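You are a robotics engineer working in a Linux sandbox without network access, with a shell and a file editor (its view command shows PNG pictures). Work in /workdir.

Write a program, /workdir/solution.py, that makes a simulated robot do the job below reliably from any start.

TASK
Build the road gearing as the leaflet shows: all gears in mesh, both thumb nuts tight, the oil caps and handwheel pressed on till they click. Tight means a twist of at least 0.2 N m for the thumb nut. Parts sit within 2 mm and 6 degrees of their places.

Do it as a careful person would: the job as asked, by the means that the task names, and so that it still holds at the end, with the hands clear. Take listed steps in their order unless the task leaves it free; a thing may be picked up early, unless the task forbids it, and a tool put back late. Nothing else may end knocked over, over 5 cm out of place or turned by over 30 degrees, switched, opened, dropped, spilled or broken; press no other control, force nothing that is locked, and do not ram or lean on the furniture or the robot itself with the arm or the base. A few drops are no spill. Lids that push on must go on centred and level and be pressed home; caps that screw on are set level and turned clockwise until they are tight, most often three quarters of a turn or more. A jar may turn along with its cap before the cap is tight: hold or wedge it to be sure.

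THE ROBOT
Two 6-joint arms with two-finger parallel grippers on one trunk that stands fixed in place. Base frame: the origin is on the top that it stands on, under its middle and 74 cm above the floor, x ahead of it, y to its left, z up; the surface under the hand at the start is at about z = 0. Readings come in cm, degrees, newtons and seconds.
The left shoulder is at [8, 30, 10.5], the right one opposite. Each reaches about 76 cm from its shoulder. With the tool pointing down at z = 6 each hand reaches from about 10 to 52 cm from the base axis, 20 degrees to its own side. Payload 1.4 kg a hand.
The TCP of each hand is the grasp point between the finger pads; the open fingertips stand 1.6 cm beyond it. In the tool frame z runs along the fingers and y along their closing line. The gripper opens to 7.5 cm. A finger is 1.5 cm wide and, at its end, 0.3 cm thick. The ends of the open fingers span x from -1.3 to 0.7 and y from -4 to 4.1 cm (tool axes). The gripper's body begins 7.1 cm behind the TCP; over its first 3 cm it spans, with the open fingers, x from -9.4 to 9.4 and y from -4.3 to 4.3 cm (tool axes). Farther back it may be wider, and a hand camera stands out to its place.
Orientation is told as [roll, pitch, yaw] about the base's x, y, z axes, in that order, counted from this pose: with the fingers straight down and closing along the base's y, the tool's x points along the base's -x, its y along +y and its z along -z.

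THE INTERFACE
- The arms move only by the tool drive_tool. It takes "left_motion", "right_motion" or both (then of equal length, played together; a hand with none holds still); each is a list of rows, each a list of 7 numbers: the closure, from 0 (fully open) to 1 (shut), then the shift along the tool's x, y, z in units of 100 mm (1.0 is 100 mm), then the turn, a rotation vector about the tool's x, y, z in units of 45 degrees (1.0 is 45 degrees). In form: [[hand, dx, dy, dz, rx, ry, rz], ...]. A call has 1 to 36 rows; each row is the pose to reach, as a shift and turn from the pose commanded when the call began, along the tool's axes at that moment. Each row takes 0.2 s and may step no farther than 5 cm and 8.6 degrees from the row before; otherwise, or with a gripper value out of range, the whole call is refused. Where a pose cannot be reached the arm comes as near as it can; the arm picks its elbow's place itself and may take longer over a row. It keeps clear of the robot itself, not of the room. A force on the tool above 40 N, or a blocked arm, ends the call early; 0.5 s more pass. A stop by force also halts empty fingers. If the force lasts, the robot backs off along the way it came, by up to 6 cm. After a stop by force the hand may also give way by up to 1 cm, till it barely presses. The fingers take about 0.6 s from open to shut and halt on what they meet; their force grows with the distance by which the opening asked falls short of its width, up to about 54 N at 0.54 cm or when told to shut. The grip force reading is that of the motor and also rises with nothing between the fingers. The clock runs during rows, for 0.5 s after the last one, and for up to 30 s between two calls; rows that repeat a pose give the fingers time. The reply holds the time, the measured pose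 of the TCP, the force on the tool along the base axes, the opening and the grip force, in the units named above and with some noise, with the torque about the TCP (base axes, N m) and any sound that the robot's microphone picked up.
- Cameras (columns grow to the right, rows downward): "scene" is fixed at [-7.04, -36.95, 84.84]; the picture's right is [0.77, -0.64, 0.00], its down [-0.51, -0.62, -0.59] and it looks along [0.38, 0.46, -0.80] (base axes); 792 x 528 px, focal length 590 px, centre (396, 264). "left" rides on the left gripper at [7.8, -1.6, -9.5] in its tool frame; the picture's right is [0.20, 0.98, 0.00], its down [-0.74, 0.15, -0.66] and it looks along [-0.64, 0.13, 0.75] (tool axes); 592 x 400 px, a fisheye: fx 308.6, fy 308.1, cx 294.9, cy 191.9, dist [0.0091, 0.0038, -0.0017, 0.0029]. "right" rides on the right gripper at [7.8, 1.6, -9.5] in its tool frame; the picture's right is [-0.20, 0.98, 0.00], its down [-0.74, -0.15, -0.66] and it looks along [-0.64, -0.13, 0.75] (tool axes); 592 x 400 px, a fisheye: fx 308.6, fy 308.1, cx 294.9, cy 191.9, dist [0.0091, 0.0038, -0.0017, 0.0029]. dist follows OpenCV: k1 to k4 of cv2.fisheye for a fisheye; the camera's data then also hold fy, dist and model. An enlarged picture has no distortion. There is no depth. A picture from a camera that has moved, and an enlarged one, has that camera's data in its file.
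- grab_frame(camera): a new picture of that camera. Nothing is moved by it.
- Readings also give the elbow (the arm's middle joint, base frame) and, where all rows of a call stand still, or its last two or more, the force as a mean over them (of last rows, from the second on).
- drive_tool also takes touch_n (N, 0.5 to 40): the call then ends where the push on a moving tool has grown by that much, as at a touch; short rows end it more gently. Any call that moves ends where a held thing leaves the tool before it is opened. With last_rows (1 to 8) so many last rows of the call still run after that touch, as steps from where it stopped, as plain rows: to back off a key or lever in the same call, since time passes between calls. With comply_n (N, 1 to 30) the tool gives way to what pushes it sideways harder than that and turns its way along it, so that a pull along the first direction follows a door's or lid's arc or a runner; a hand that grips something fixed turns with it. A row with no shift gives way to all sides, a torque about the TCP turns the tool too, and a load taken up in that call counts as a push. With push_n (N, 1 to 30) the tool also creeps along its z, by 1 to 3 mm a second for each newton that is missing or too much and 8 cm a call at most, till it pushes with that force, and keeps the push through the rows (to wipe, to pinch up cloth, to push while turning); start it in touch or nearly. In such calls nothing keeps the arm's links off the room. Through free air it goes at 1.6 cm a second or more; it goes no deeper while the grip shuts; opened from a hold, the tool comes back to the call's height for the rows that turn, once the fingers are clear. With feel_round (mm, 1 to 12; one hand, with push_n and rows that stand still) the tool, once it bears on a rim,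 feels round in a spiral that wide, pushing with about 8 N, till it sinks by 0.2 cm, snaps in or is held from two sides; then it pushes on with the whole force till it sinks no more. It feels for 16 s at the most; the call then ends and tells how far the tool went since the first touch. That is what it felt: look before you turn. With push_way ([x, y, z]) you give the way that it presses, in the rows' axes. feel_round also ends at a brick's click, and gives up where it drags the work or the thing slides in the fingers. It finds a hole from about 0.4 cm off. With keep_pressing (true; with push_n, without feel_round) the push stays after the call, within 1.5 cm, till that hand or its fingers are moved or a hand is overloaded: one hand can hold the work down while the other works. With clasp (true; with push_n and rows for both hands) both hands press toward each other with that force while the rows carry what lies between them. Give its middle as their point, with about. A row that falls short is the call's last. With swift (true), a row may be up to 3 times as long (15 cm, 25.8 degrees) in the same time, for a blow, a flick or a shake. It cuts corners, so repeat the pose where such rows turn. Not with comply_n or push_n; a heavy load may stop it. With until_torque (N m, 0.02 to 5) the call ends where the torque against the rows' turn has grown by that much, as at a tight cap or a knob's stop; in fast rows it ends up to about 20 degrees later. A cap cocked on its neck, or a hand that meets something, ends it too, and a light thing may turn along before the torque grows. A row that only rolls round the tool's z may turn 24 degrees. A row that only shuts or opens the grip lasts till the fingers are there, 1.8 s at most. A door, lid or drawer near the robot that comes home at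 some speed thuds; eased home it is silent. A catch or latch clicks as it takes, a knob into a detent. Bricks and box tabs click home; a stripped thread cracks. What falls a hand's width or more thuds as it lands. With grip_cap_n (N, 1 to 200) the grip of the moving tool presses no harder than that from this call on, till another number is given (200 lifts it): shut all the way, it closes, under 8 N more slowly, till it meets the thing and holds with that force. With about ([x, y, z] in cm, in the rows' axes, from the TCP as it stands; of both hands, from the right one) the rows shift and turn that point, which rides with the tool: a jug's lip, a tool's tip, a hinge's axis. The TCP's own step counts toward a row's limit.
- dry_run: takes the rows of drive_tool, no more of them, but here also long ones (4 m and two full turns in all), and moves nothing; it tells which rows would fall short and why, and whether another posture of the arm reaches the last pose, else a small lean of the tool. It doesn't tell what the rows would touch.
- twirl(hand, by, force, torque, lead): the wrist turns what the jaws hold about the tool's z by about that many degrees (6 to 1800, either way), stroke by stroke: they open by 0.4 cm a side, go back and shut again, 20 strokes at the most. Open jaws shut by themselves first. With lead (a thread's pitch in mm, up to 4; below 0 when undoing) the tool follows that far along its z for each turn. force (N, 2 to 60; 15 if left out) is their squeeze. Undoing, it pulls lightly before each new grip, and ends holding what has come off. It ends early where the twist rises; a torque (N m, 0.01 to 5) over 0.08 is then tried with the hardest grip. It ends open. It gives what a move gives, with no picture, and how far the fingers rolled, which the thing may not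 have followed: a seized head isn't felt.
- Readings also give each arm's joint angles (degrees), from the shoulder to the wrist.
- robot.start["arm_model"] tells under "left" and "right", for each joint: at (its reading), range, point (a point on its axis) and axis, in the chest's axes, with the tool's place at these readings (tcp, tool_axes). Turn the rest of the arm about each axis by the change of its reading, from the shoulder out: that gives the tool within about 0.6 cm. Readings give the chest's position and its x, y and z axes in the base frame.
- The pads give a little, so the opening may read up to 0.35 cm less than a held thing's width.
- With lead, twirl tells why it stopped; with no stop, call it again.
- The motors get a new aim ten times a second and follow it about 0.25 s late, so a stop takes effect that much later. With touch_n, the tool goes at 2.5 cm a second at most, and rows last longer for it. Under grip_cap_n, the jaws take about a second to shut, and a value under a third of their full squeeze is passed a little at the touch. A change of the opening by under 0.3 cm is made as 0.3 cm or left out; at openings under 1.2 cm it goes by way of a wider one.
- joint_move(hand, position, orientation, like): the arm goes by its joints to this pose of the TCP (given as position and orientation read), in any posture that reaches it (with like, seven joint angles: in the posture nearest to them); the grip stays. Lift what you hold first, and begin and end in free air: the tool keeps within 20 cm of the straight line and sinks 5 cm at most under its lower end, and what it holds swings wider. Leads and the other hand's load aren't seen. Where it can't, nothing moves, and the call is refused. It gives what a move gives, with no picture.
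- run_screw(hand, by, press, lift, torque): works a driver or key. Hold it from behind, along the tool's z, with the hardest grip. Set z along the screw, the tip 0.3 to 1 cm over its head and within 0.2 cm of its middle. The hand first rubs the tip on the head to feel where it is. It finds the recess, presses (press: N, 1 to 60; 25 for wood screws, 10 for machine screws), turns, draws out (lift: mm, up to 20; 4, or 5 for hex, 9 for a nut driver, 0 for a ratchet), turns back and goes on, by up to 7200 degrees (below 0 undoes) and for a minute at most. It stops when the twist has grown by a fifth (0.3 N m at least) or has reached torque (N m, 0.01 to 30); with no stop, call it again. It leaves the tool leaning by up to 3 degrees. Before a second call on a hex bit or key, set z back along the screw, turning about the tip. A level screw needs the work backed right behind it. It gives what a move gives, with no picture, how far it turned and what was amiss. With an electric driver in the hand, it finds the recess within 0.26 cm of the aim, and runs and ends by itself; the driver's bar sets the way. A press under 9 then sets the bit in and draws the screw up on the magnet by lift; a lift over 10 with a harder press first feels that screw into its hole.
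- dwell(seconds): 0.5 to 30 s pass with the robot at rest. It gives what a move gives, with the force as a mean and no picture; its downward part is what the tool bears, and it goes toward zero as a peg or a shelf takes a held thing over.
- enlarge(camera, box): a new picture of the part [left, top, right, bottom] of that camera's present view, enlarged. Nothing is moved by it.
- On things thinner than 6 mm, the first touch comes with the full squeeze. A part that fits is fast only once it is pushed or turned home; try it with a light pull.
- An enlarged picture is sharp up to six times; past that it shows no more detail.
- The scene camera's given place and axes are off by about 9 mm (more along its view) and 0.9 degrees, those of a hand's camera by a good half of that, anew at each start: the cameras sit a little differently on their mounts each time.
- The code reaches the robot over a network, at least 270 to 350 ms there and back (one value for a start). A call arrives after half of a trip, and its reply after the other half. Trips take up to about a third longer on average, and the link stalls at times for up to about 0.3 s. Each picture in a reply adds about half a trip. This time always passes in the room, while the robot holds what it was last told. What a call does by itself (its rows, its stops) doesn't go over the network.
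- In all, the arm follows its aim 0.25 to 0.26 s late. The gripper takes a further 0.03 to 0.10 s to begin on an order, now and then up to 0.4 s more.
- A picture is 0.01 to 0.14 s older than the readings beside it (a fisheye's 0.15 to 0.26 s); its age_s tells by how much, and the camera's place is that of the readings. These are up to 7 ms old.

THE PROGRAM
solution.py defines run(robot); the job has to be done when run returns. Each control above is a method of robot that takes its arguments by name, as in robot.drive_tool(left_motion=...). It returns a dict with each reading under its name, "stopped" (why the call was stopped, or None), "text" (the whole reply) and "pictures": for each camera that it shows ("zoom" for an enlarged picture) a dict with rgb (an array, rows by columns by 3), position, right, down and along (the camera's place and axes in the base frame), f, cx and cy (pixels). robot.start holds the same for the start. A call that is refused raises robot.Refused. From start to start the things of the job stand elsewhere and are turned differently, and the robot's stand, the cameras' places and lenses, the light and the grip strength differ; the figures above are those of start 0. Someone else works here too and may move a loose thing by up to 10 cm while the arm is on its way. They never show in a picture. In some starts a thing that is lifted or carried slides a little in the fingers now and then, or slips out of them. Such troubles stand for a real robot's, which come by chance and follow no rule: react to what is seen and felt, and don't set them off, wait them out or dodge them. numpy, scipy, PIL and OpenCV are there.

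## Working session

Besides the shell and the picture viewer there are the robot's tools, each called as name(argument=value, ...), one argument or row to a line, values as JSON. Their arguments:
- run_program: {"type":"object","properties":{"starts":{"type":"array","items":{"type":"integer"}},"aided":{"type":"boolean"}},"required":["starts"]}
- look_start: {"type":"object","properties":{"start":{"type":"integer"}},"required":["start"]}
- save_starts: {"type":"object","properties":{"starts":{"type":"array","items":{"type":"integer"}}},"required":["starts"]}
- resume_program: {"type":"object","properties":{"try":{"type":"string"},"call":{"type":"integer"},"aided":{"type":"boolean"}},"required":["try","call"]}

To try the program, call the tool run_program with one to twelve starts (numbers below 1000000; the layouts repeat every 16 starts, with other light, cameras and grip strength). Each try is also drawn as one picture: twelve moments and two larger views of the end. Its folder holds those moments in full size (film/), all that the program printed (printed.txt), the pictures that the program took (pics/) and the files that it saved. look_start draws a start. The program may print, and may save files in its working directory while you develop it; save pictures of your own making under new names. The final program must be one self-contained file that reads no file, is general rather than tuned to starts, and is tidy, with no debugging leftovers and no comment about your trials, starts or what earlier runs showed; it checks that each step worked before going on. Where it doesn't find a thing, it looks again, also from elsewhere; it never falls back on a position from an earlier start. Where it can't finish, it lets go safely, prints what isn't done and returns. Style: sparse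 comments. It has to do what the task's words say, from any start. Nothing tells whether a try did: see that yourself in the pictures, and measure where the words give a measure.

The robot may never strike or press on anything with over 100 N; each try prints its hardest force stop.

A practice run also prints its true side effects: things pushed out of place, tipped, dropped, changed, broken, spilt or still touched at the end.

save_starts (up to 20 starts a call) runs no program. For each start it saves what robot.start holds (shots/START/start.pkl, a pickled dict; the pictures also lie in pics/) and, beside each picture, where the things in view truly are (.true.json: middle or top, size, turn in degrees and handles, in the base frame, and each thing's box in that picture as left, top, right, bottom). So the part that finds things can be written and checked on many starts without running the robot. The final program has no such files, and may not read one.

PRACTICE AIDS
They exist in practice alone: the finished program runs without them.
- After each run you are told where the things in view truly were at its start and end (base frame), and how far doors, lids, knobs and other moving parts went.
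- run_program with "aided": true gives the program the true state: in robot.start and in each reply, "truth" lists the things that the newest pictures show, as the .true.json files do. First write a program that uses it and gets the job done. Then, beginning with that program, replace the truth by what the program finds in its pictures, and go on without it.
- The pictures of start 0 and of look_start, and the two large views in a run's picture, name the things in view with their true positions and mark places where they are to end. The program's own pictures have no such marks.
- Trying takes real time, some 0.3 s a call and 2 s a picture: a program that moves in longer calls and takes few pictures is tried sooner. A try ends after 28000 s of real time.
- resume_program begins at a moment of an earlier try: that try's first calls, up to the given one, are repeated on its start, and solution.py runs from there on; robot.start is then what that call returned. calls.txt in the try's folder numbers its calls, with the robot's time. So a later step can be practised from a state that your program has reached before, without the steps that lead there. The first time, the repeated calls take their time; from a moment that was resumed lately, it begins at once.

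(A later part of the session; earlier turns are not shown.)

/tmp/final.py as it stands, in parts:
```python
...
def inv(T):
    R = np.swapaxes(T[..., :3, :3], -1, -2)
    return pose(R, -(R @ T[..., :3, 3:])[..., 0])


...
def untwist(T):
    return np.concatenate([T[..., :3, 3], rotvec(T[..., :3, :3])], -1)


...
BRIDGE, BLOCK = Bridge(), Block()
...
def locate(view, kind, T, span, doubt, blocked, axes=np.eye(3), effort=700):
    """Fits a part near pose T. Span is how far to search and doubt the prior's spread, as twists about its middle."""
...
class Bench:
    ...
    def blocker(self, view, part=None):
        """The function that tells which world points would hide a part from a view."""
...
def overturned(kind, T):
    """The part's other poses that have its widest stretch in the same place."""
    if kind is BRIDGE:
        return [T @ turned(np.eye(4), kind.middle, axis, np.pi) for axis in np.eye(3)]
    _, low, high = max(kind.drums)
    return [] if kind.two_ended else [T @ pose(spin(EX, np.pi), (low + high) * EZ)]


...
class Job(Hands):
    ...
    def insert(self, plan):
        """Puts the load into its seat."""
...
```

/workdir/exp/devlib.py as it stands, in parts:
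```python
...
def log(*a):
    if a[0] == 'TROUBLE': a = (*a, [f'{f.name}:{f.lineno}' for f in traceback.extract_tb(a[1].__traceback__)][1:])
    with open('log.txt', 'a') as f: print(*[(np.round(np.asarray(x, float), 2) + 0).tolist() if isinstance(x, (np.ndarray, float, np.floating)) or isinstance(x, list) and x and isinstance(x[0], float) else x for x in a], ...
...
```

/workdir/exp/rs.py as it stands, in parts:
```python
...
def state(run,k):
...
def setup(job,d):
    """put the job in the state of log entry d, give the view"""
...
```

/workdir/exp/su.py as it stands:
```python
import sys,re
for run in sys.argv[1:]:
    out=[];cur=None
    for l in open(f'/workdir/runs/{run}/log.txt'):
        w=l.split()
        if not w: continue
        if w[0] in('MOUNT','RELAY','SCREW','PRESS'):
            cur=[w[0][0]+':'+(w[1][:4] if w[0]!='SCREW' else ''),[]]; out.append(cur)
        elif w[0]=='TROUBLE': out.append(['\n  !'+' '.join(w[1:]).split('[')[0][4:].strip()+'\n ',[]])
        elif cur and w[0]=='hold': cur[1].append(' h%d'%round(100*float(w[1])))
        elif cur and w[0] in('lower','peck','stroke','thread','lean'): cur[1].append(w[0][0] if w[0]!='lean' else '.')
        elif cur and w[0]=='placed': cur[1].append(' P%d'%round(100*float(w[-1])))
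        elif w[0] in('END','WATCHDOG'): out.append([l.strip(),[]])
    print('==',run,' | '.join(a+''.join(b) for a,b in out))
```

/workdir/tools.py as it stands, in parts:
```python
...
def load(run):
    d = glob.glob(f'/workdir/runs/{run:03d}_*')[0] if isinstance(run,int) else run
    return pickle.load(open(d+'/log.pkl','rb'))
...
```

run_program(
  starts=[225,233,234,235,236,237,238,239],
)

```text
start 225: the program did not end by itself; ended at 4031 s after 1805 calls; force stops 0; side effects: gears nut1 is still touched; picture: runs/036_start225/film.png
truly, at the start (base frame, cm): stub axle middle [34.5, -11.8, 3.7], turned -90.0 degrees; stub axle middle [34.5, -16.0, 3.7], turned -90.0 degrees; stub axle middle [34.5, -20.2, 3.7], turned -90.0 degrees; pinion shaft middle [9.2, -17.7, 4.1], turned 61.0 degrees; short spacer middle [10.3, 16.6, 0.5], turned 14.0 degrees; tall spacer middle [34.5, 46.7, 1.0], turned 71.0 degrees; double gear middle [30.4, 31.7, 1.6], turned -109.0 degrees; double gear middle [17.6, 33.1, 1.6], turned 12.0 degrees; final drive gear middle [42.7, 26.0, 1.1], turned -103.0 degrees; bearing bridge middle [39.9, 6.4, 1.5], turned -108.0 degrees; pillar middle [28.5, -12.5, 4.6], turned -90.0 degrees; pillar middle [28.5, -19.5, 4.6], turned -90.0 degrees; thumb nut middle [43.1, 7.0, 0.7], turned -92.0 degrees; thumb nut middle [39.4, -27.6, 0.7], turned 155.0 degrees; oil cap middle [24.7, -29.8, 0.9], turned -40.0 degrees; oil cap middle [30.9, -28.5, 0.9], turned -169.0 degrees
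truly, at the end (base frame, cm): stub axle middle [25.5, 2.3, 5.3], turned 147.0 degrees; stub axle middle [25.5, 7.4, 5.3], turned -34.0 degrees; stub axle middle [25.5, 12.6, 5.3], turned 163.0 degrees; pinion shaft middle [25.5, 17.7, 6.2], turned -137.0 degrees; double gear middle [25.5, 12.6, 5.2], turned 174.0 degrees; double gear middle [25.5, 7.4, 6.1], turned 157.0 degrees; final drive gear middle [25.5, 2.3, 6.7], turned -133.0 degrees; bearing bridge middle [25.5, 9.4, 8.3], turned -90.0 degrees; pillar middle [25.5, 22.0, 5.2], turned -30.0 degrees; pillar middle [25.5, -3.2, 5.2], turned 61.0 degrees; thumb nut middle [25.5, 22.0, 9.3], turned -119.0 degrees; thumb nut middle [25.5, -3.2, 10.2], turned 93.0 degrees; oil cap middle [24.7, -29.8, 0.9], turned -40.0 degrees; oil cap middle [30.9, -28.5, 0.9], turned -169.0 degrees; oil cap middle [50.3, -20.6, 0.9], turned 179.0 degrees; handwheel middle [40.8, -17.5, 2.9], turned -86.0 degrees

start 233: the program ran to its end; ended at 1913 s after 872 calls; force stops 0; side effects: none; picture: runs/036_start233/film.png
truly, at the start (base frame, cm): stub axle middle [34.5, -21.8, 3.7], turned -90.0 degrees; stub axle middle [34.5, -26.0, 3.7], turned -90.0 degrees; stub axle middle [34.5, -30.2, 3.7], turned -90.0 degrees; pinion shaft middle [29.8, -42.8, 4.1], turned 137.0 degrees; short spacer middle [45.6, 24.8, 0.5], turned -69.0 degrees; tall spacer middle [45.9, 1.4, 1.0], turned -157.0 degrees; double gear middle [14.3, 20.7, 1.6], turned 107.0 degrees; double gear middle [23.4, 35.3, 1.6], turned -6.0 degrees; final drive gear middle [37.6, 21.6, 1.1], turned -118.0 degrees; bearing bridge middle [36.5, -0.6, 1.9], turned -90.0 degrees; pillar middle [28.5, -22.5, 4.6], turned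 -90.0 degrees; pillar middle [28.5, -29.5, 4.6], turned -90.0 degrees; thumb nut middle [44.8, -4.1, 0.7], turned -60.0 degrees; thumb nut middle [14.3, -4.1, 0.7], turned -71.0 degrees; oil cap middle [41.2, -10.7, 0.9], turned -170.0 degrees; oil cap middle [18.7, -12.5, 0.9], turned -4.0 degrees
truly, at the end (base frame, cm): double gear middle [25.5, -2.6, 6.2], turned 33.0 degrees; final drive gear middle [25.5, -7.7, 6.7], turned -91.0 degrees; bearing bridge middle [25.5, -0.6, 8.5], turned -90.0 degrees; pillar middle [25.5, -13.2, 5.2], turned 60.0 degrees; thumb nut middle [25.5, -13.2, 9.3], turned -177.0 degrees; thumb nut middle [25.5, 12.0, 9.3], turned -16.0 degrees; oil cap middle [25.5, -2.6, 9.7], turned 12.0 degrees; oil cap middle [25.5, 2.6, 9.7], turned -44.0 degrees; oil cap middle [25.5, -7.7, 9.7], turned 56.0 degrees; handwheel middle [25.5, 7.7, 10.1], turned 3.0 degrees; flywheel middle [26.5, 53.6, 6.1], turned 90.0 degrees; end cap middle [39.5, 54.8, 4.4], turned 90.0 degrees; spoke middle [22.6, -70.0, 1.8], turned -90.0 degrees; spoke middle [19.0, -70.0, 1.8], turned -90.0 degrees; spoke middle [15.4, -70.0, 1.8], turned -90.0 degrees; spoke middle [11.8, -70.0, 1.8], turned -90.0 degrees

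start 234: the program ran to its end; ended at 1998 s after 930 calls; force stops 0; side effects: none; picture: runs/036_start234/film.png
truly, at the start (base frame, cm): stub axle middle [34.5, -11.8, 3.7], turned -90.0 degrees; stub axle middle [34.5, -16.0, 3.7], turned -90.0 degrees; stub axle middle [34.5, -20.2, 3.7], turned -90.0 degrees; pinion shaft middle [11.3, 5.8, 4.1], turned -82.0 degrees; short spacer middle [42.9, 7.8, 0.5], turned 126.0 degrees; tall spacer middle [38.4, -8.1, 1.0], turned -52.0 degrees; double gear middle [34.3, 37.8, 1.6], turned 131.0 degrees; double gear middle [10.2, 15.2, 1.6], turned 111.0 degrees; final drive gear middle [44.2, 26.1, 1.1], turned -83.0 degrees; bearing bridge middle [44.9, 6.1, 1.2], turned -96.0 degrees; pillar middle [28.5, -12.5, 4.6], turned -90.0 degrees; pillar middle [28.5, -19.5, 4.6], turned -90.0 degrees; thumb nut middle [17.0, -3.3, 0.7], turned -110.0 degrees; thumb nut middle [54.2, -17.7, 0.7], turned -78.0 degrees; oil cap middle [13.2, -17.4, 0.9], turned 102.0 degrees; oil cap middle [34.1, -7.0, 0.9], turned -79.0 degrees
truly, at the end (base frame, cm): pinion shaft middle [25.5, 17.7, 6.2], turned -122.0 degrees; double gear middle [25.4, 12.5, 5.2], turned 13.0 degrees; double gear middle [25.4, 7.4, 6.2], turned -6.0 degrees; final drive gear middle [25.4, 2.3, 6.7], turned 157.0 degrees; bearing bridge middle [25.5, 9.4, 8.5], turned -90.0 degrees; pillar middle [25.5, 22.0, 5.2], turned -31.0 degrees; pillar middle [25.5, -3.2, 5.2], turned 61.0 degrees; thumb nut middle [25.5, 22.0, 9.3], turned 83.0 degrees; thumb nut middle [25.5, -3.2, 9.3], turned 11.0 degrees; oil cap middle [25.5, 7.4, 9.7], turned -35.0 degrees; oil cap middle [25.5, 12.6, 9.7], turned 168.0 degrees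; oil cap middle [25.5, 2.3, 9.7], turned 78.0 degrees; handwheel middle [25.5, 17.7, 10.1], turned 16.0 degrees; flywheel middle [26.5, 63.6, 6.1], turned 90.0 degrees; spoke middle [22.6, -60.0, 1.8], turned -90.0 degrees; end cap middle [39.5, 64.8, 4.4], turned 90.0 degrees

start 235: the program ran to its end; ended at 2030 s after 976 calls; force stops 0; side effects: none; picture: runs/036_start235/film.png
truly, at the start (base frame, cm): stub axle middle [34.5, -21.8, 3.7], turned -90.0 degrees; stub axle middle [34.5, -26.0, 3.7], turned -90.0 degrees; stub axle middle [34.5, -30.2, 3.7], turned -90.0 degrees; pinion shaft middle [6.9, -9.7, 1.4], turned -165.0 degrees; short spacer middle [36.3, 19.2, 0.5], turned 66.0 degrees; tall spacer middle [41.0, 7.4, 1.0], turned -87.0 degrees; double gear middle [4.6, 12.9, 1.6], turned -138.0 degrees; double gear middle [42.1, 30.9, 1.6], turned 50.0 degrees; final drive gear middle [11.1, -4.8, 1.1], turned 121.0 degrees; bearing bridge middle [34.6, -3.4, 1.5], turned 96.0 degrees; pillar middle [28.5, -22.5, 4.6], turned -90.0 degrees; pillar middle [28.5, -29.5, 4.6], turned -90.0 degrees; thumb nut middle [15.7, -19.3, 0.7], turned 106.0 degrees; thumb nut middle [9.8, -13.5, 0.7], turned 106.0 degrees; oil cap middle [14.0, -32.7, 0.9], turned 132.0 degrees; oil cap middle [47.9, -23.7, 0.9], turned -91.0 degrees
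truly, at the end (base frame, cm): double gear middle [25.5, -2.5, 6.2], turned -96.0 degrees; double gear middle [25.5, 2.5, 5.2], turned 14.0 degrees; final drive gear middle [25.5, -7.7, 6.7], turned 93.0 degrees; bearing bridge middle [25.5, -0.6, 8.5], turned -90.0 degrees; pillar middle [25.5, -13.2, 5.2], turned 60.0 degrees; thumb nut middle [25.5, -13.2, 9.3], turned -116.0 degrees; thumb nut middle [25.5, 12.0, 9.3], turned 4.0 degrees; oil cap middle [25.5, -7.7, 9.7], turned 34.0 degrees; oil cap middle [25.5, -2.5, 9.7], turned 32.0 degrees; oil cap middle [25.5, 2.6, 9.7], turned -43.0 degrees; handwheel middle [25.5, 7.7, 10.1], turned -26.0 degrees; flywheel middle [26.5, 53.6, 6.1], turned 90.0 degrees; spoke middle [22.6, -70.0, 1.8], turned -90.0 degrees; spoke middle [19.0, -70.0, 1.8], turned -90.0 degrees; spoke middle [15.4, -70.0, 1.8], turned -90.0 degrees; spoke middle [11.8, -70.0, 1.8], turned -90.0 degrees

start 236: the program ran to its end; ended at 1879 s after 913 calls; force stops 0; side effects: none; picture: runs/036_start236/film.png
truly, at the start (base frame, cm): stub axle middle [34.5, -11.8, 3.7], turned -90.0 degrees; stub axle middle [34.5, -16.0, 3.7], turned -90.0 degrees; stub axle middle [34.5, -20.2, 3.7], turned -90.0 degrees; pinion shaft middle [34.3, -28.8, 4.1], turned 60.0 degrees; short spacer middle [31.7, 28.8, 0.5], turned 62.0 degrees; tall spacer middle [35.4, 38.6, 1.0], turned 11.0 degrees; double gear middle [20.1, 34.1, 1.6], turned -162.0 degrees; double gear middle [7.4, 13.8, 1.6], turned -140.0 degrees; final drive gear middle [41.7, 27.9, 1.1], turned 126.0 degrees; bearing bridge middle [41.0, 5.3, 0.7], turned 91.0 degrees; pillar middle [28.5, -12.5, 4.6], turned -90.0 degrees; pillar middle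 [28.5, -19.5, 4.6], turned -90.0 degrees; thumb nut middle [53.8, -16.2, 0.7], turned -89.0 degrees; thumb nut middle [10.4, -6.3, 0.7], turned -70.0 degrees; oil cap middle [40.5, -25.4, 0.9], turned 39.0 degrees; oil cap middle [49.8, -16.7, 0.9], turned -100.0 degrees
truly, at the end (base frame, cm): pinion shaft middle [25.5, 17.7, 6.2], turned -149.0 degrees; double gear middle [25.5, 12.6, 5.2], turned 52.0 degrees; double gear middle [25.5, 7.5, 6.2], turned 106.0 degrees; final drive gear middle [25.5, 2.3, 6.7], turned 45.0 degrees; bearing bridge middle [25.5, 9.4, 8.5], turned -90.0 degrees; pillar middle [25.5, 22.0, 5.2], turned -30.0 degrees; pillar middle [25.5, -3.2, 5.2], turned 58.0 degrees; thumb nut middle [25.5, -3.2, 9.3], turned 5.0 degrees; thumb nut middle [25.5, 22.0, 9.3], turned -2.0 degrees; oil cap middle [25.5, 12.6, 9.7], turned -36.0 degrees; oil cap middle [25.5, 2.3, 9.7], turned 33.0 degrees; oil cap middle [25.5, 7.4, 9.7], turned -77.0 degrees; handwheel middle [25.5, 17.7, 10.1], turned 44.0 degrees; flywheel middle [26.5, 63.6, 6.1], turned 90.0 degrees; spoke middle [22.6, -60.0, 1.8], turned -90.0 degrees; spoke middle [19.0, -60.0, 1.8], turned -90.0 degrees

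start 237: the program ran to its end; ended at 1936 s after 925 calls; force stops 0; side effects: none; picture: runs/036_start237/film.png
truly, at the start (base frame, cm): stub axle middle [34.5, -11.8, 3.7], turned -90.0 degrees; stub axle middle [34.5, -16.0, 3.7], turned -90.0 degrees; stub axle middle [34.5, -20.2, 3.7], turned -90.0 degrees; pinion shaft middle [30.1, -29.7, 4.1], turned -37.0 degrees; short spacer middle [41.3, 10.0, 0.5], turned 51.0 degrees; tall spacer middle [25.9, 32.3, 1.0], turned -5.0 degrees; double gear middle [23.7, 45.5, 1.6], turned -13.0 degrees; double gear middle [32.8, 35.1, 1.6], turned 170.0 degrees; final drive gear middle [43.9, 20.0, 1.1], turned -17.0 degrees; bearing bridge middle [36.5, 9.4, 1.9], turned -90.0 degrees; pillar middle [28.5, -12.5, 4.6], turned -90.0 degrees; pillar middle [28.5, -19.5, 4.6], turned -90.0 degrees; thumb nut middle [46.5, 5.1, 0.7], turned 152.0 degrees; thumb nut middle [17.0, -16.0, 0.7], turned 1.0 degrees; oil cap middle [18.3, -20.1, 0.8], turned 12.0 degrees; oil cap middle [16.1, -22.0, 0.9], turned -77.0 degrees
truly, at the end (base frame, cm): pinion shaft middle [25.5, 17.7, 6.2], turned 126.0 degrees; double gear middle [25.5, 7.5, 6.2], turned -60.0 degrees; double gear middle [25.5, 12.6, 5.2], turned 50.0 degrees; final drive gear middle [25.5, 2.3, 6.7], turned 65.0 degrees; bearing bridge middle [25.5, 9.4, 8.5], turned -90.0 degrees; pillar middle [25.6, 22.0, 5.2], turned -105.0 degrees; pillar middle [25.5, -3.2, 5.2], turned 60.0 degrees; thumb nut middle [25.5, 22.0, 9.3], turned 74.0 degrees; thumb nut middle [25.5, -3.2, 9.3], turned -154.0 degrees; oil cap middle [25.5, 12.6, 9.7], turned -128.0 degrees; oil cap middle [25.5, 2.3, 9.7], turned 78.0 degrees;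 oil cap middle [25.5, 7.4, 9.7], turned -79.0 degrees; handwheel middle [25.5, 17.7, 10.1], turned -99.0 degrees; flywheel middle [26.5, 63.6, 6.1], turned 90.0 degrees; end cap middle [39.5, 64.8, 4.4], turned 90.0 degrees; spoke middle [22.6, -60.0, 1.8], turned -90.0 degrees

start 238: the program ran to its end; ended at 2245 s after 1040 calls; force stops 0; side effects: none; picture: runs/036_start238/film.png
truly, at the start (base frame, cm): stub axle middle [34.5, -21.8, 3.7], turned -90.0 degrees; stub axle middle [34.5, -26.0, 3.7], turned -90.0 degrees; stub axle middle [34.5, -30.2, 3.7], turned -90.0 degrees; pinion shaft middle [11.9, -3.2, 1.3], turned 76.0 degrees; short spacer middle [28.9, -18.7, 0.5], turned -123.0 degrees; tall spacer middle [43.4, -16.2, 1.0], turned -41.0 degrees; double gear middle [24.0, 25.0, 1.6], turned 39.0 degrees; double gear middle [14.5, 8.3, 1.6], turned 19.0 degrees; final drive gear middle [43.9, 9.6, 1.1], turned -92.0 degrees; bearing bridge middle [36.5, -0.6, 1.9], turned -90.0 degrees; pillar middle [28.5, -22.5, 4.6], turned -90.0 degrees; pillar middle [28.5, -29.5, 4.6], turned -90.0 degrees; thumb nut middle [43.7, 25.8, 0.7], turned 177.0 degrees; thumb nut middle [57.0, -24.7, 0.7], turned 164.0 degrees; oil cap middle [30.4, -37.6, 0.9], turned 157.0 degrees; oil cap middle [18.4, -32.3, 0.9], turned 13.0 degrees
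truly, at the end (base frame, cm): stub axle middle [25.5, -7.7, 5.3], turned -11.0 degrees; pinion shaft middle [25.5, 7.7, 6.2], turned 36.0 degrees; double gear middle [25.5, 2.5, 5.2], turned 35.0 degrees; double gear middle [25.5, -2.6, 6.2], turned 36.0 degrees; final drive gear middle [25.4, -7.7, 6.7], turned -106.0 degrees; bearing bridge middle [25.5, -0.6, 8.5], turned -90.0 degrees; thumb nut middle [25.5, 12.0, 9.3], turned -126.0 degrees; thumb nut middle [25.5, -13.2, 9.3], turned -20.0 degrees; oil cap middle [25.5, 2.5, 9.7], turned -78.0 degrees; oil cap middle [25.5, -2.6, 9.7], turned 100.0 degrees; oil cap middle [25.5, -7.7, 9.7], turned -127.0 degrees; handwheel middle [25.5, 7.7, 10.1], turned 43.0 degrees; flywheel middle [26.5, 53.6, 6.1], turned 90.0 degrees; spoke middle [22.6, -70.0, 1.8], turned -90.0 degrees; spoke middle [19.0, -70.0, 1.8], turned -90.0 degrees; spoke middle [15.4, -70.0, 1.8], turned -90.0 degrees

start 239: the program ran to its end; ended at 2903 s after 1235 calls; force stops 0; side effects: none; picture: runs/036_start239/film.png
truly, at the start (base frame, cm): stub axle middle [34.5, -21.8, 3.7], turned -90.0 degrees; stub axle middle [34.5, -26.0, 3.7], turned -90.0 degrees; stub axle middle [34.5, -30.2, 3.7], turned -90.0 degrees; pinion shaft middle [30.6, -19.8, 3.0], turned -44.0 degrees; short spacer middle [42.4, 17.5, 0.5], turned 134.0 degrees; tall spacer middle [43.8, 2.7, 1.0], turned -146.0 degrees; double gear middle [2.5, 10.9, 1.6], turned 85.0 degrees; double gear middle [32.7, 24.5, 1.6], turned 157.0 degrees; final drive gear middle [43.5, 32.9, 1.1], turned 3.0 degrees; bearing bridge middle [33.6, 1.9, 1.4], turned 96.0 degrees; pillar middle [28.5, -22.5, 4.6], turned -90.0 degrees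; pillar middle [28.5, -29.5, 4.6], turned -90.0 degrees; thumb nut middle [44.6, -12.1, 0.7], turned 76.0 degrees; thumb nut middle [4.3, -15.9, 0.7], turned 92.0 degrees; oil cap middle [16.3, -6.1, 0.9], turned 63.0 degrees; oil cap middle [13.9, -9.7, 0.9], turned -167.0 degrees
truly, at the end (base frame, cm): stub axle middle [25.5, 2.6, 5.3], turned 147.0 degrees; pinion shaft middle [25.5, 7.7, 6.2], turned 152.0 degrees; double gear middle [25.6, -2.6, 6.2], turned -175.0 degrees; double gear middle [25.5, 2.6, 5.2], turned 114.0 degrees; final drive gear middle [25.6, -7.7, 6.7], turned 24.0 degrees; bearing bridge middle [25.5, -0.6, 8.5], turned -90.0 degrees; pillar middle [25.5, -13.2, 5.2], turned 61.0 degrees; pillar middle [25.5, 12.0, 5.2], turned 60.0 degrees; thumb nut middle [25.5, 12.0, 9.3], turned -114.0 degrees; thumb nut middle [25.5, -13.2, 9.3], turned 4.0 degrees; oil cap middle [16.3, -6.1, 0.9], turned 63.0 degrees; oil cap middle [13.9, -9.7, 0.9], turned -167.0 degrees; oil cap middle [28.5, -33.4, 0.9], turned -93.0 degrees; handwheel middle [11.1, 5.6, 0.9], turned -25.0 degrees; flywheel middle [26.5, 53.6, 6.1], turned 90.0 degrees; end cap middle [39.5, 54.8, 4.4], turned 90.0 degrees
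Stopped, as the handwheel could not be brought to its place. Not done: handwheel, oil cap, oil cap, oil cap
```

```bash
cd /workdir; ./py exp/su.py 036_start225 036_start239 | cut -c1-1500; grep -E "^(station|CHECKPOINT)" runs/036_start225/log.txt | cut -c1-100; tail -12 runs/036_start225/log.txt | cut -c1-150
```

```text
== 036_start225 M:pini h63l h66 P64 | M:stub h64l h65 P69 | M:stub h66l h61 P66 | M:stub h63l h62 P66 | M:shor h63l P55 | M:tall h64l P64 | M:doub h62l P64 | M:doub h63l P63 | M:fina h57l P51 | M:pill h62l P62 | M:pill h62l P67 | M:bear P14 P16 | 
  !bearing bridge slipped out of the fingers
  | R:bear h35l | M:bear h33lllllllllllllll h30 h29l | 
  !bearing bridge has shifted too far in the fingers
  | M:bear h30lllllllllllllll h30 h30l | 
  !bearing bridge has shifted too far in the fingers
  | M:bear h33lllllllllllllll h31lllllllllllllll h30 h26l | 
  !bearing bridge has shifted too far in the fingers
  | M:bear h33lllllllllllllll h31lllllllllllllll h29 h24ll | 
  !bearing bridge has shifted too far in the fingers
  | M:bear h33lllllllllllllll h31lllllllllllllll h26 h25l | 
  !bearing bridge has shifted too far in the fingers
  | M:bear h33llllllllll P35 P35 | M:thum h55lt P62 | S:sssssssss P67 | M:thum h61lt h63lt h60lt h62l h71l | 
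  !right arm is at its limit
  | M:thum h57lt h59lt h60lt h59lt h60l h66l | 
  !right arm is at its limit
  | M:thum h59lt h63lt h60lt h59lt h61l h55l | 
  !right arm is at its limit
  | M:thum h61lt h61lt h60lt h63l h62l | 
  !right arm is at its limit
  | M:thum h62lt h61lt h60lt h64l h70l | 
  !right arm is at its limit
  | M:thum h61lt h64l h75l | 
  !right arm is at its limit
  | M:thum h63lt h63lt h63lt h64l h71l | 
  !right arm is at its limit
  | M:thum h59lt h62l h73l | 
  !right arm is at its limit
  | M:thum h63lt h60lt h59lt h57l h67l | 
  !right arm is at its limit
  | M:thum h59lt h60 | WATCHDOG   File "solution.py", line 978, in trace
== 036_start239 R:pini | M:pini h63pl h64 P67 | M:stub h63l h62 P67 | M:stub h60l h55 P56 | M:stub h65l h61 P64 | M:shor h70l P60 | M:tall h66l P54 | M:doub h65l P66 | M:doub h64l P62 | M:fina h50lllllllll h59l P61 | M:pill h66l P64 | M:pill h63l P69 | R:bear h52l | M:bear h46l P50 P37 | M:thum h59lt P67 | S:ssssssssssssss P67 | M:thum h61lt h61lt P63 | S:sssssssss P65 | M:hand | 
  !handwheel slipped out of the fingers
  | R:hand h55l | R:hand h55l | R:hand h55l | R:hand h55l | R:hand h53l | R:hand h54l | R:hand | 
  !handwheel slipped out of the fingers
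  | R:hand h50l | R:hand h54l | R:hand h54l | R:hand h54l | R:hand h55l | R:hand h55l | R:hand h55l | R:hand h54l | R:hand h54l | R:hand h54l | R:hand h55l | R:hand h56l | END NOT DONE t 2903.0 calls 1235
station [0.72, 0.49] [-0.07, -0.37, 0.3]
CHECKPOINT 0 call 120 t 239.9 real 168
CHECKPOINT 1 call 146 t 284.1 real 196
CHECKPOINT 2 call 182 t 350.1 real 234
CHECKPOINT 3 call 218 t 407.1 real 273
CHECKPOINT 4 call 246 t 458.8 real 305
CHECKPOINT 5 call 270 t 508.3 real 333
CHECKPOINT 6 call 290 t 546.8 real 357
CHECKPOINT 7 call 314 t 590.9 real 384
CHECKPOINT 8 call 344 t 645.4 real 418
CHECKPOINT 9 call 368 t 686.6 real 445
CHECKPOINT 10 call 390 t 725.7 real 474
CHECKPOINT 11 call 411 t 768.9 real 506
CHECKPOINT 12 call 934 t 2136.0 real 2008
CHECKPOINT 13 call 1043 t 2443.7 real 2336
    return self.drive(poses + poses[-1:] * rest, **options)
  File "solution.py", line 929, in drive
    self.reply = self.robot.drive_tool(**{f'{self.name}_motion': rows}, **options)
  File "solution.py", line 2910, in call
    self.n += 1; LAST[0] = time.time(); out = f(**k); LAST[0] = time.time(); self.t = out.get('t', self.t); self.last = out
    nap()
```

View /workdir/runs/036_start225/film.png

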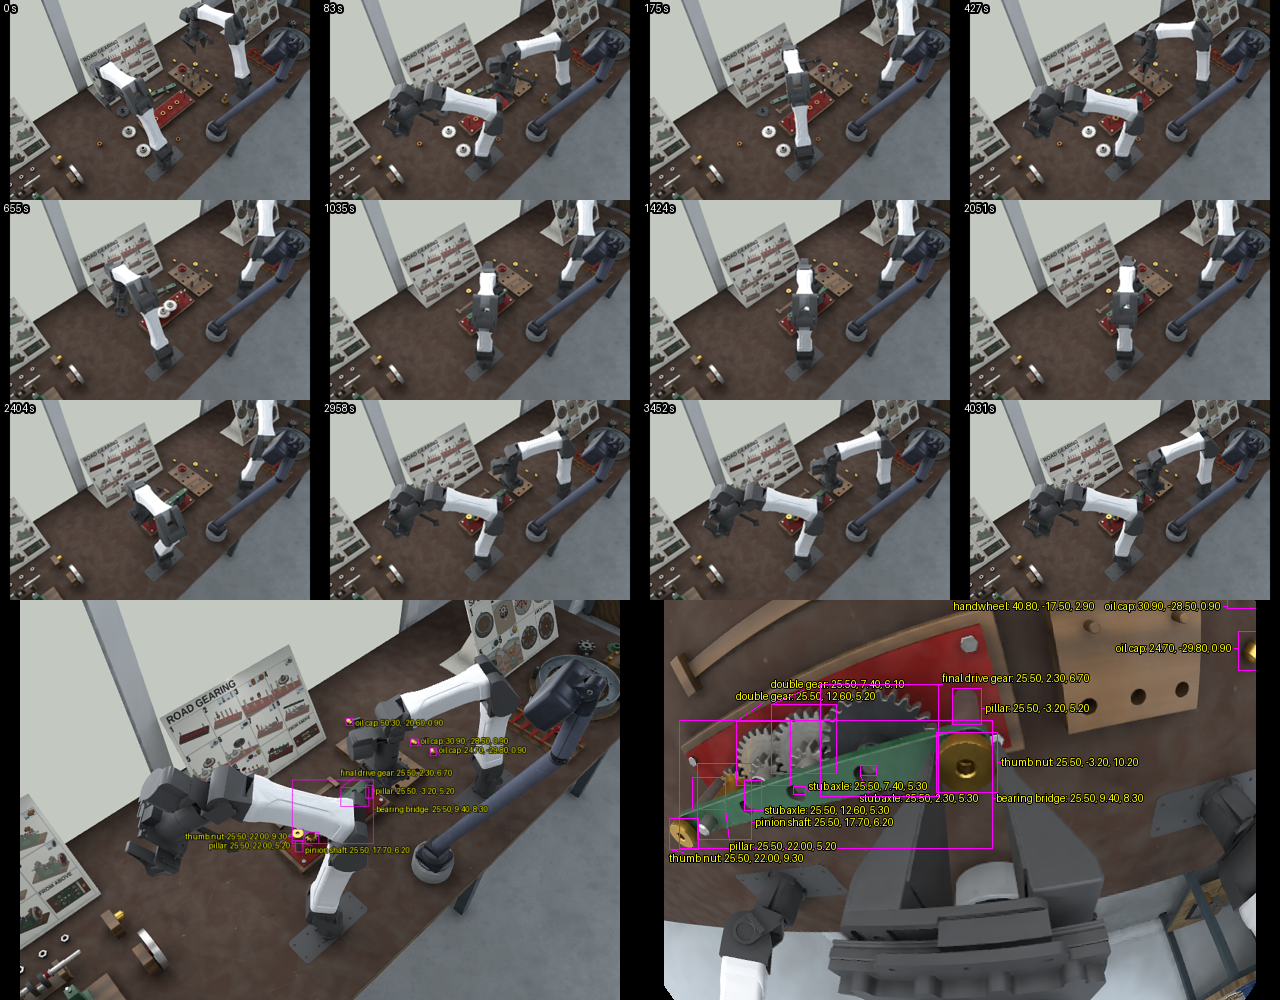

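```bash
cd /workdir && ./lt 036_start225 11 48 150; echo; ./lt 036_start239 14 50 150; cat exp/z2.py
```

```text
CHECKPOINT 11 call 411 t 768.9 real 506
   #232 look
  look [0.68] [0.06, -0.1, 0.01]
MOUNT bearing bridge 0.0 left cost 2.57 from [14.35, -3.12, 1.23] to [0.0, 0.0, 7.8] slant [9.56, 6.0] t 774.3
   #233 look
  look [0.61] [-0.1, -0.16, -0.28]
  descent [-0.01, -0.1, 0.07] F [0.0, 0.0, 0.9]
  gap 2.38 of 2.4 force 51.1 [-1.0, 0.4, -0.1]
  stopped: row 9 (left hand): the held thing left the tool [1.6, -0.1, 0.8]
TROUBLE the bearing bridge slipped out of the fingers
   #235 placed
  placed [0.05, 0.04, -0.88] tilt 1.4 0.14
   #237 placed
  placed [0.0, 0.01, -0.66] tilt 1.04 0.16
EXAMINE bearing bridge [7.26, -0.05, 0.89] found 1.13 [7.33, -0.21, 0.4] tilt 0.0 True
RESCUE 0.3 bearing bridge opening 2.8 width 2.4
RELAY bearing bridge 0.0 left cost 3.63 from [7.33, -0.21, 0.4] to [10.97, 0.23, 1.2] slant [1.48, 0.29] t 843.8
   #246 look
  look [0.39] [-0.19, -0.14, 0.43]
  descent [0.1, -0.02, 0.04] F [0.2, -0.1, 0.8]
  gap 2.38 of 2.4 force 51.2 [-0.7, 0.4, 1.7]
   #247 hold
  hold 0.35 foot [0.47, 0.01, 0.28] turn [-0.05, 1.55, -0.19]
  lower [0.02, 0.07, -0.16] F [0.1, -1.0, -2.2] M [0.05, 0.01, 0.03]
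   #248 look
  look [0.61] [0.04, -0.54, 0.05]
MOUNT bearing bridge 0.0 left cost 0.78 from [11.01, -0.35, 1.75] to [0.0, 0.0, 7.8] slant [13.51, 12.0] t 920.2
   #249 look
  look [0.41] [0.1, 0.45, -0.57]
  descent [-0.05, 0.04, -0.01] F [-0.2, -0.6, 0.0]
  gap 2.42 of 2.4 force 51.3 [0.3, 0.2, 0.2]
   #251 hold
  hold 0.33 foot [0.19, -0.01, 0.08] turn [0.31, 2.14, 0.08]
  at [[-0.01, 0.04, 0.0], [-0.13, 0.04, -0.02]]
  at [[-0.04, 0.02, 0.07], [-0.08, 0.02, 0.04]]
  stopped: row 8 (left hand): the force on the tool changed by as much as was asked [-0.7, 1.1, 0.7]
  lower [-0.09, -0.04, 1.61] F [-0.7, 1.1, 0.7] M [-0.01, -0.01, 0.0]
  stopped: row 5 (left hand): the force on the tool changed by as much as was asked [-1.4, 1.4, -2.0]
  lower [-0.14, 0.01, 1.6] F [-1.4, 1.4, -2.0] M [-0.18, -0.04, 0.03]
  stopped: row 7 (left hand): the force on the tool changed by as much as was asked [1.4, -2.1, 2.0]
  lower [-0.15, -0.01, 1.62] F [1.4, -2.1, 2.0] M [0.19, -0.01, -0.03]
  stopped: row 4 (left hand): the force on the tool changed by as much as was asked [-0.9, 0.8, -0.7]
  lower [0.35, -0.3, 1.59] F [-0.9, 0.8, -0.7] M [-0.28, 0.02, -0.02]
  stopped: row 6 (left hand): the force on the tool changed by as much as was asked [0.1, 1.0, -1.1]
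  lower [0.33, -0.31, 1.6] F [0.1, 1.0, -1.1] M [-0.22, -0.02, 0.05]
  stopped: row 7 (left hand): the force on the tool changed by as much as was asked [0.3, 0.5, 0.0]
  lower [0.27, -0.36, 1.6] F [0.3, 0.5, 0.0] M [0.02, 0.02, -0.01]
  stopped: row 4 (left hand): the force on the tool changed by as much as was asked [0.5, 1.3, -1.1]

CHECKPOINT 14 call 705 t 1598.4 real 1220
MOUNT handwheel 8.14 right cost 0.58 from [14.77, -27.61, 2.91] to [0.0, 8.14, 9.3] slant [17.77, 18.0] t 1598.4
   #211 look
  look [0.57] [-0.16, -0.35, -0.29]
  descent [0.04, 0.05, 0.05] F [0.1, -0.3, 0.6]
  gap 4.73 of 4.8 force 26.8 [-1.0, -0.1, 0.2]
  stopped: row 7 (right hand): the held thing left the tool [-0.4, 0.1, -0.2]
TROUBLE the handwheel slipped out of the fingers
EXAMINE handwheel [14.69, -13.52, 0.89] found 1.51 [14.7, -13.45, 0.92] tilt 180.0 True
RESCUE 0.0 handwheel opening 5.6 width 4.8
RELAY handwheel 8.14 right cost 76.68 from [14.7, -13.45, 0.92] to [20.0, -1.89, 5.8] slant [11.63, 63.0] t 1637.6
   #220 look
  look [0.58] [0.02, 0.34, -0.29]
  descent [0.04, -0.04, 0.03] F [-0.3, -0.4, 0.0]
  gap 4.69 of 4.8 force 25.8 [0.1, -0.2, 1.5]
   #221 hold
  hold 0.55 foot [-0.26, 0.0, 0.15] turn [0.46, -1.29, 0.1]
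  lower [-0.02, 0.03, -0.05] F [0.1, -0.6, -0.5] M [0.01, -0.01, 0.0]
EXAMINE handwheel [19.98, -0.97, 5.56] found 1.6 [19.94, 1.47, 0.92] tilt 180.0 True
RESCUE 0.0 handwheel opening 5.6 width 4.8
RELAY handwheel 8.14 right cost 82.13 from [19.94, 1.47, 0.92] to [20.0, -1.86, 5.9] slant [5.64, 63.0] t 1712.2
   #228 look
  look [0.57] [-0.11, 0.24, -0.26]
  descent [-0.01, -0.01, 0.1] F [-0.1, 0.1, 1.0]
  gap 4.66 of 4.8 force 26.3 [0.2, 2.0, 0.7]
   #229 hold
  hold 0.55 foot [-0.06, 0.01, 0.28] turn [0.52, 3.2, 0.04]
  lower [0.12, 0.01, -0.28] F [0.9, -0.5, -0.9] M [-0.01, 0.01, 0.0]
EXAMINE handwheel [20.12, -0.99, 5.57] found 1.58 [19.83, 1.71, 0.92] tilt 179.12 True
RESCUE 0.0 handwheel opening 5.6 width 4.8
RELAY handwheel 8.14 right cost 81.96 from [19.83, 1.71, 0.92] to [19.99, -1.86, 5.89] slant [5.64, 63.0] t 1791.0
   #236 look
  look [0.59] [-0.02, 0.38, -0.34]
  descent [0.07, 0.0, -0.14] F [1.2, 0.5, 0.5]
  gap 4.69 of 4.8 force 25.7 [-0.2, 0.4, -0.2]
   #237 hold
  hold 0.55 foot [-0.1, 0.0, 0.05] turn [-0.14, -0.47, -0.02]
  lower [0.03, -0.01, -0.38] F [0.8, -0.1, 0.2] M [0.01, 0.03, -0.01]
EXAMINE handwheel [20.03, -1.01, 5.57] found 1.62 [19.83, 1.71, 0.92] tilt 179.12 True
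RESCUE 0.0 handwheel opening 5.6 width 4.8
RELAY handwheel 8.14 right cost 81.96 from [19.83, 1.71, 0.92] to [19.99, -1.86, 5.89] slant [5.64, 63.0] t 1866.7
   #244 look
  look [0.59] [0.21, 0.04, -0.34]
  descent [-0.02, 0.06, 0.06] F [-0.6, -1.2, -0.4]
  gap 4.73 of 4.8 force 26.3 [1.3, 0.0, 1.2]
   #245 hold
  hold 0.55 foot [0.06, 0.01, 0.07] turn [0.2, -0.4, 0.02]
  lower [-0.02, -0.02, -0.31] F [-0.2, 0.1, -0.2] M [-0.02, 0.02, -0.02]
EXAMINE handwheel [19.98, -1.02, 5.57] found 1.6 [19.83, 1.71, 0.92] tilt 179.12 True
RESCUE 0.0 handwheel opening 5.6 width 4.8
import sys
from dev import *
L=load('/workdir/runs/'+sys.argv[1]); ims=[]; z=float(sys.argv[3]) if len(sys.argv)>3 else 1.6
for i in map(int,sys.argv[2].split()):
    d=L[i]; v=view_of(d); k=z*592/v.w
    im=cv2.resize(np.clip(v.img,0,255).astype(np.uint8),None,fx=k,fy=k,interpolation=cv2.INTER_CUBIC)
    if d['fit'] is not None and d['kind']:
        T=d['fit']
        for u in v.project(apply(T,outline_of(KINDS_BY_NAME[d['kind']],v)(T).X)): cv2.circle(im,tuple(int(x*8) for x in (u+.5)*k-.5),8,(255,255,0),-1,cv2.LINE_AA,3)
    ims.append(im)
h=max(i.shape[0] for i in ims); ims=[np.pad(i,((0,h-i.shape[0]),(0,0),(0,0))) for i in ims]
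n=int(sys.argv[4]) if len(sys.argv)>4 else 2; ims+=[0*ims[0]]*(-len(ims)%n)
cv2.imwrite('v/a.png',np.vstack([np.hstack(ims[k:k+n]) for k in range(0,len(ims),n)])[...,::-1])
```

```bash
cd /workdir
cat > exp/g11.py <<'EOF'
import pickle, sys, time
sys.path.insert(0,'/workdir/exp')
from rs import *
def row(r,ids=None,n=99):
    L=pickle.load(open(f'/workdir/runs/{r}/log.pkl','rb')); job=state(r,11)
    S=[(i,d) for i,d in enumerate(L) if d['kind']=='bearing bridge' and d['tag'] in('look','hold','placed','hunt') and (ids is None or i in ids)][:n]
    for i,d in S:
        v=setup(job,d); v.arm.lens=d['lens']; v.arm.error[6:12]=untwist(d['mount']@inv(d['lens']))
        part=next((p for p in job.parts if p.kind is BRIDGE),None); bl=job.blocker(v,part); T=d['fit']
        fs=[locate(v,BRIDGE,X,[.3,.3,.4,0,0,0],[.2,.2,.3,.05,.05,.03],bl,effort=400) for X in [T]+overturned(BRIDGE,T)]
        print(r[4:],i,d['tag'],' | '.join(f'{f.score:.2f} {f.support:.2f}' for f in fs),flush=True)
L=pickle.load(open('/workdir/runs/036_start225/log.pkl','rb')); pl=[i for i,d in enumerate(L) if d['kind']=='bearing bridge' and d['tag']=='placed'][-2:]
row('036_start225',list(range(232,234))+list(range(241,252))+pl)
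for s in (233,235,236,239): row(f'036_start{s}',n=5)
EOF
timeout 560 ./py exp/g11.py; ./py exp/z2.py 036_start225 "243 244 246 247" 1.1
```

```text
start225 232 look 0.68 0.76 | 0.59 0.82 | 0.73 0.85 | 0.60 0.60
start225 233 look 0.60 0.65 | 0.60 0.85 | 0.64 0.90 | 0.51 0.63
start225 243 hunt 0.53 0.60 | 0.58 0.77 | 0.61 0.81 | 0.53 0.59
start225 244 hunt 0.49 0.44 | 0.50 0.69 | 0.54 0.66 | 0.48 0.42
start225 245 hunt 0.53 0.50 | 0.53 0.59 | 0.60 0.66 | 0.50 0.43
start225 246 look 0.42 0.45 | 0.58 0.80 | 0.65 0.90 | 0.42 0.45
start225 247 hold 0.35 0.42 | 0.45 0.62 | 0.58 0.85 | 0.28 0.42
start225 248 look 0.61 0.62 | 0.55 0.70 | 0.69 0.85 | 0.52 0.53
start225 249 look 0.41 0.41 | 0.57 0.77 | 0.61 0.88 | 0.42 0.44
start225 251 hold 0.33 0.39 | 0.43 0.70 | 0.51 0.87 | 0.29 0.34
start225 309 placed 0.34 0.42 | 0.47 0.63 | 0.48 0.78 | 0.32 0.38
start225 311 placed 0.36 0.34 | 0.41 0.60 | 0.45 0.67 | 0.32 0.43
start233 211 look 0.67 0.72 | 0.57 0.77 | 0.69 0.82 | 0.57 0.57
start233 212 look 0.59 0.63 | 0.63 0.84 | 0.61 0.86 | 0.55 0.62
start233 214 hold 0.49 0.53 | 0.45 0.67 | 0.44 0.73 | 0.39 0.49
start233 217 placed 0.47 0.56 | 0.46 0.69 | 0.49 0.74 | 0.36 0.56
start235 170 look 0.64 0.65 | 0.55 0.74 | 0.69 0.77 | 0.52 0.55
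start235 171 look 0.61 0.67 | 0.61 0.81 | 0.66 0.83 | 0.46 0.52
start235 172 hold 0.55 0.62 | 0.51 0.72 | 0.56 0.72 | 0.39 0.49
start235 173 look 0.64 0.68 | 0.60 0.85 | 0.69 0.92 | 0.54 0.53
start235 174 look 0.58 0.64 | 0.69 0.86 | 0.67 0.92 | 0.50 0.64
start236 169 look 0.66 0.66 | 0.61 0.70 | 0.74 0.79 | 0.53 0.52
start236 170 look 0.62 0.67 | 0.70 0.92 | 0.71 0.89 | 0.45 0.54
start236 171 hold 0.49 0.56 | 0.44 0.66 | 0.49 0.71 | 0.33 0.45
start236 172 look 0.63 0.65 | 0.47 0.79 | 0.61 0.79 | 0.54 0.55
start236 173 look 0.57 0.61 | 0.60 0.79 | 0.59 0.83 | 0.49 0.64
start239 174 look 0.54 0.59 | 0.47 0.57 | 0.52 0.57 | 0.46 0.53
start239 175 look 0.63 0.72 | 0.61 0.86 | 0.67 0.88 | 0.47 0.56
start239 176 hold 0.52 0.59 | 0.46 0.71 | 0.55 0.70 | 0.38 0.49
start239 177 look 0.67 0.72 | 0.61 0.69 | 0.71 0.80 | 0.55 0.54
start239 178 look 0.61 0.68 | 0.72 0.95 | 0.70 0.99 | 0.49 0.64
```

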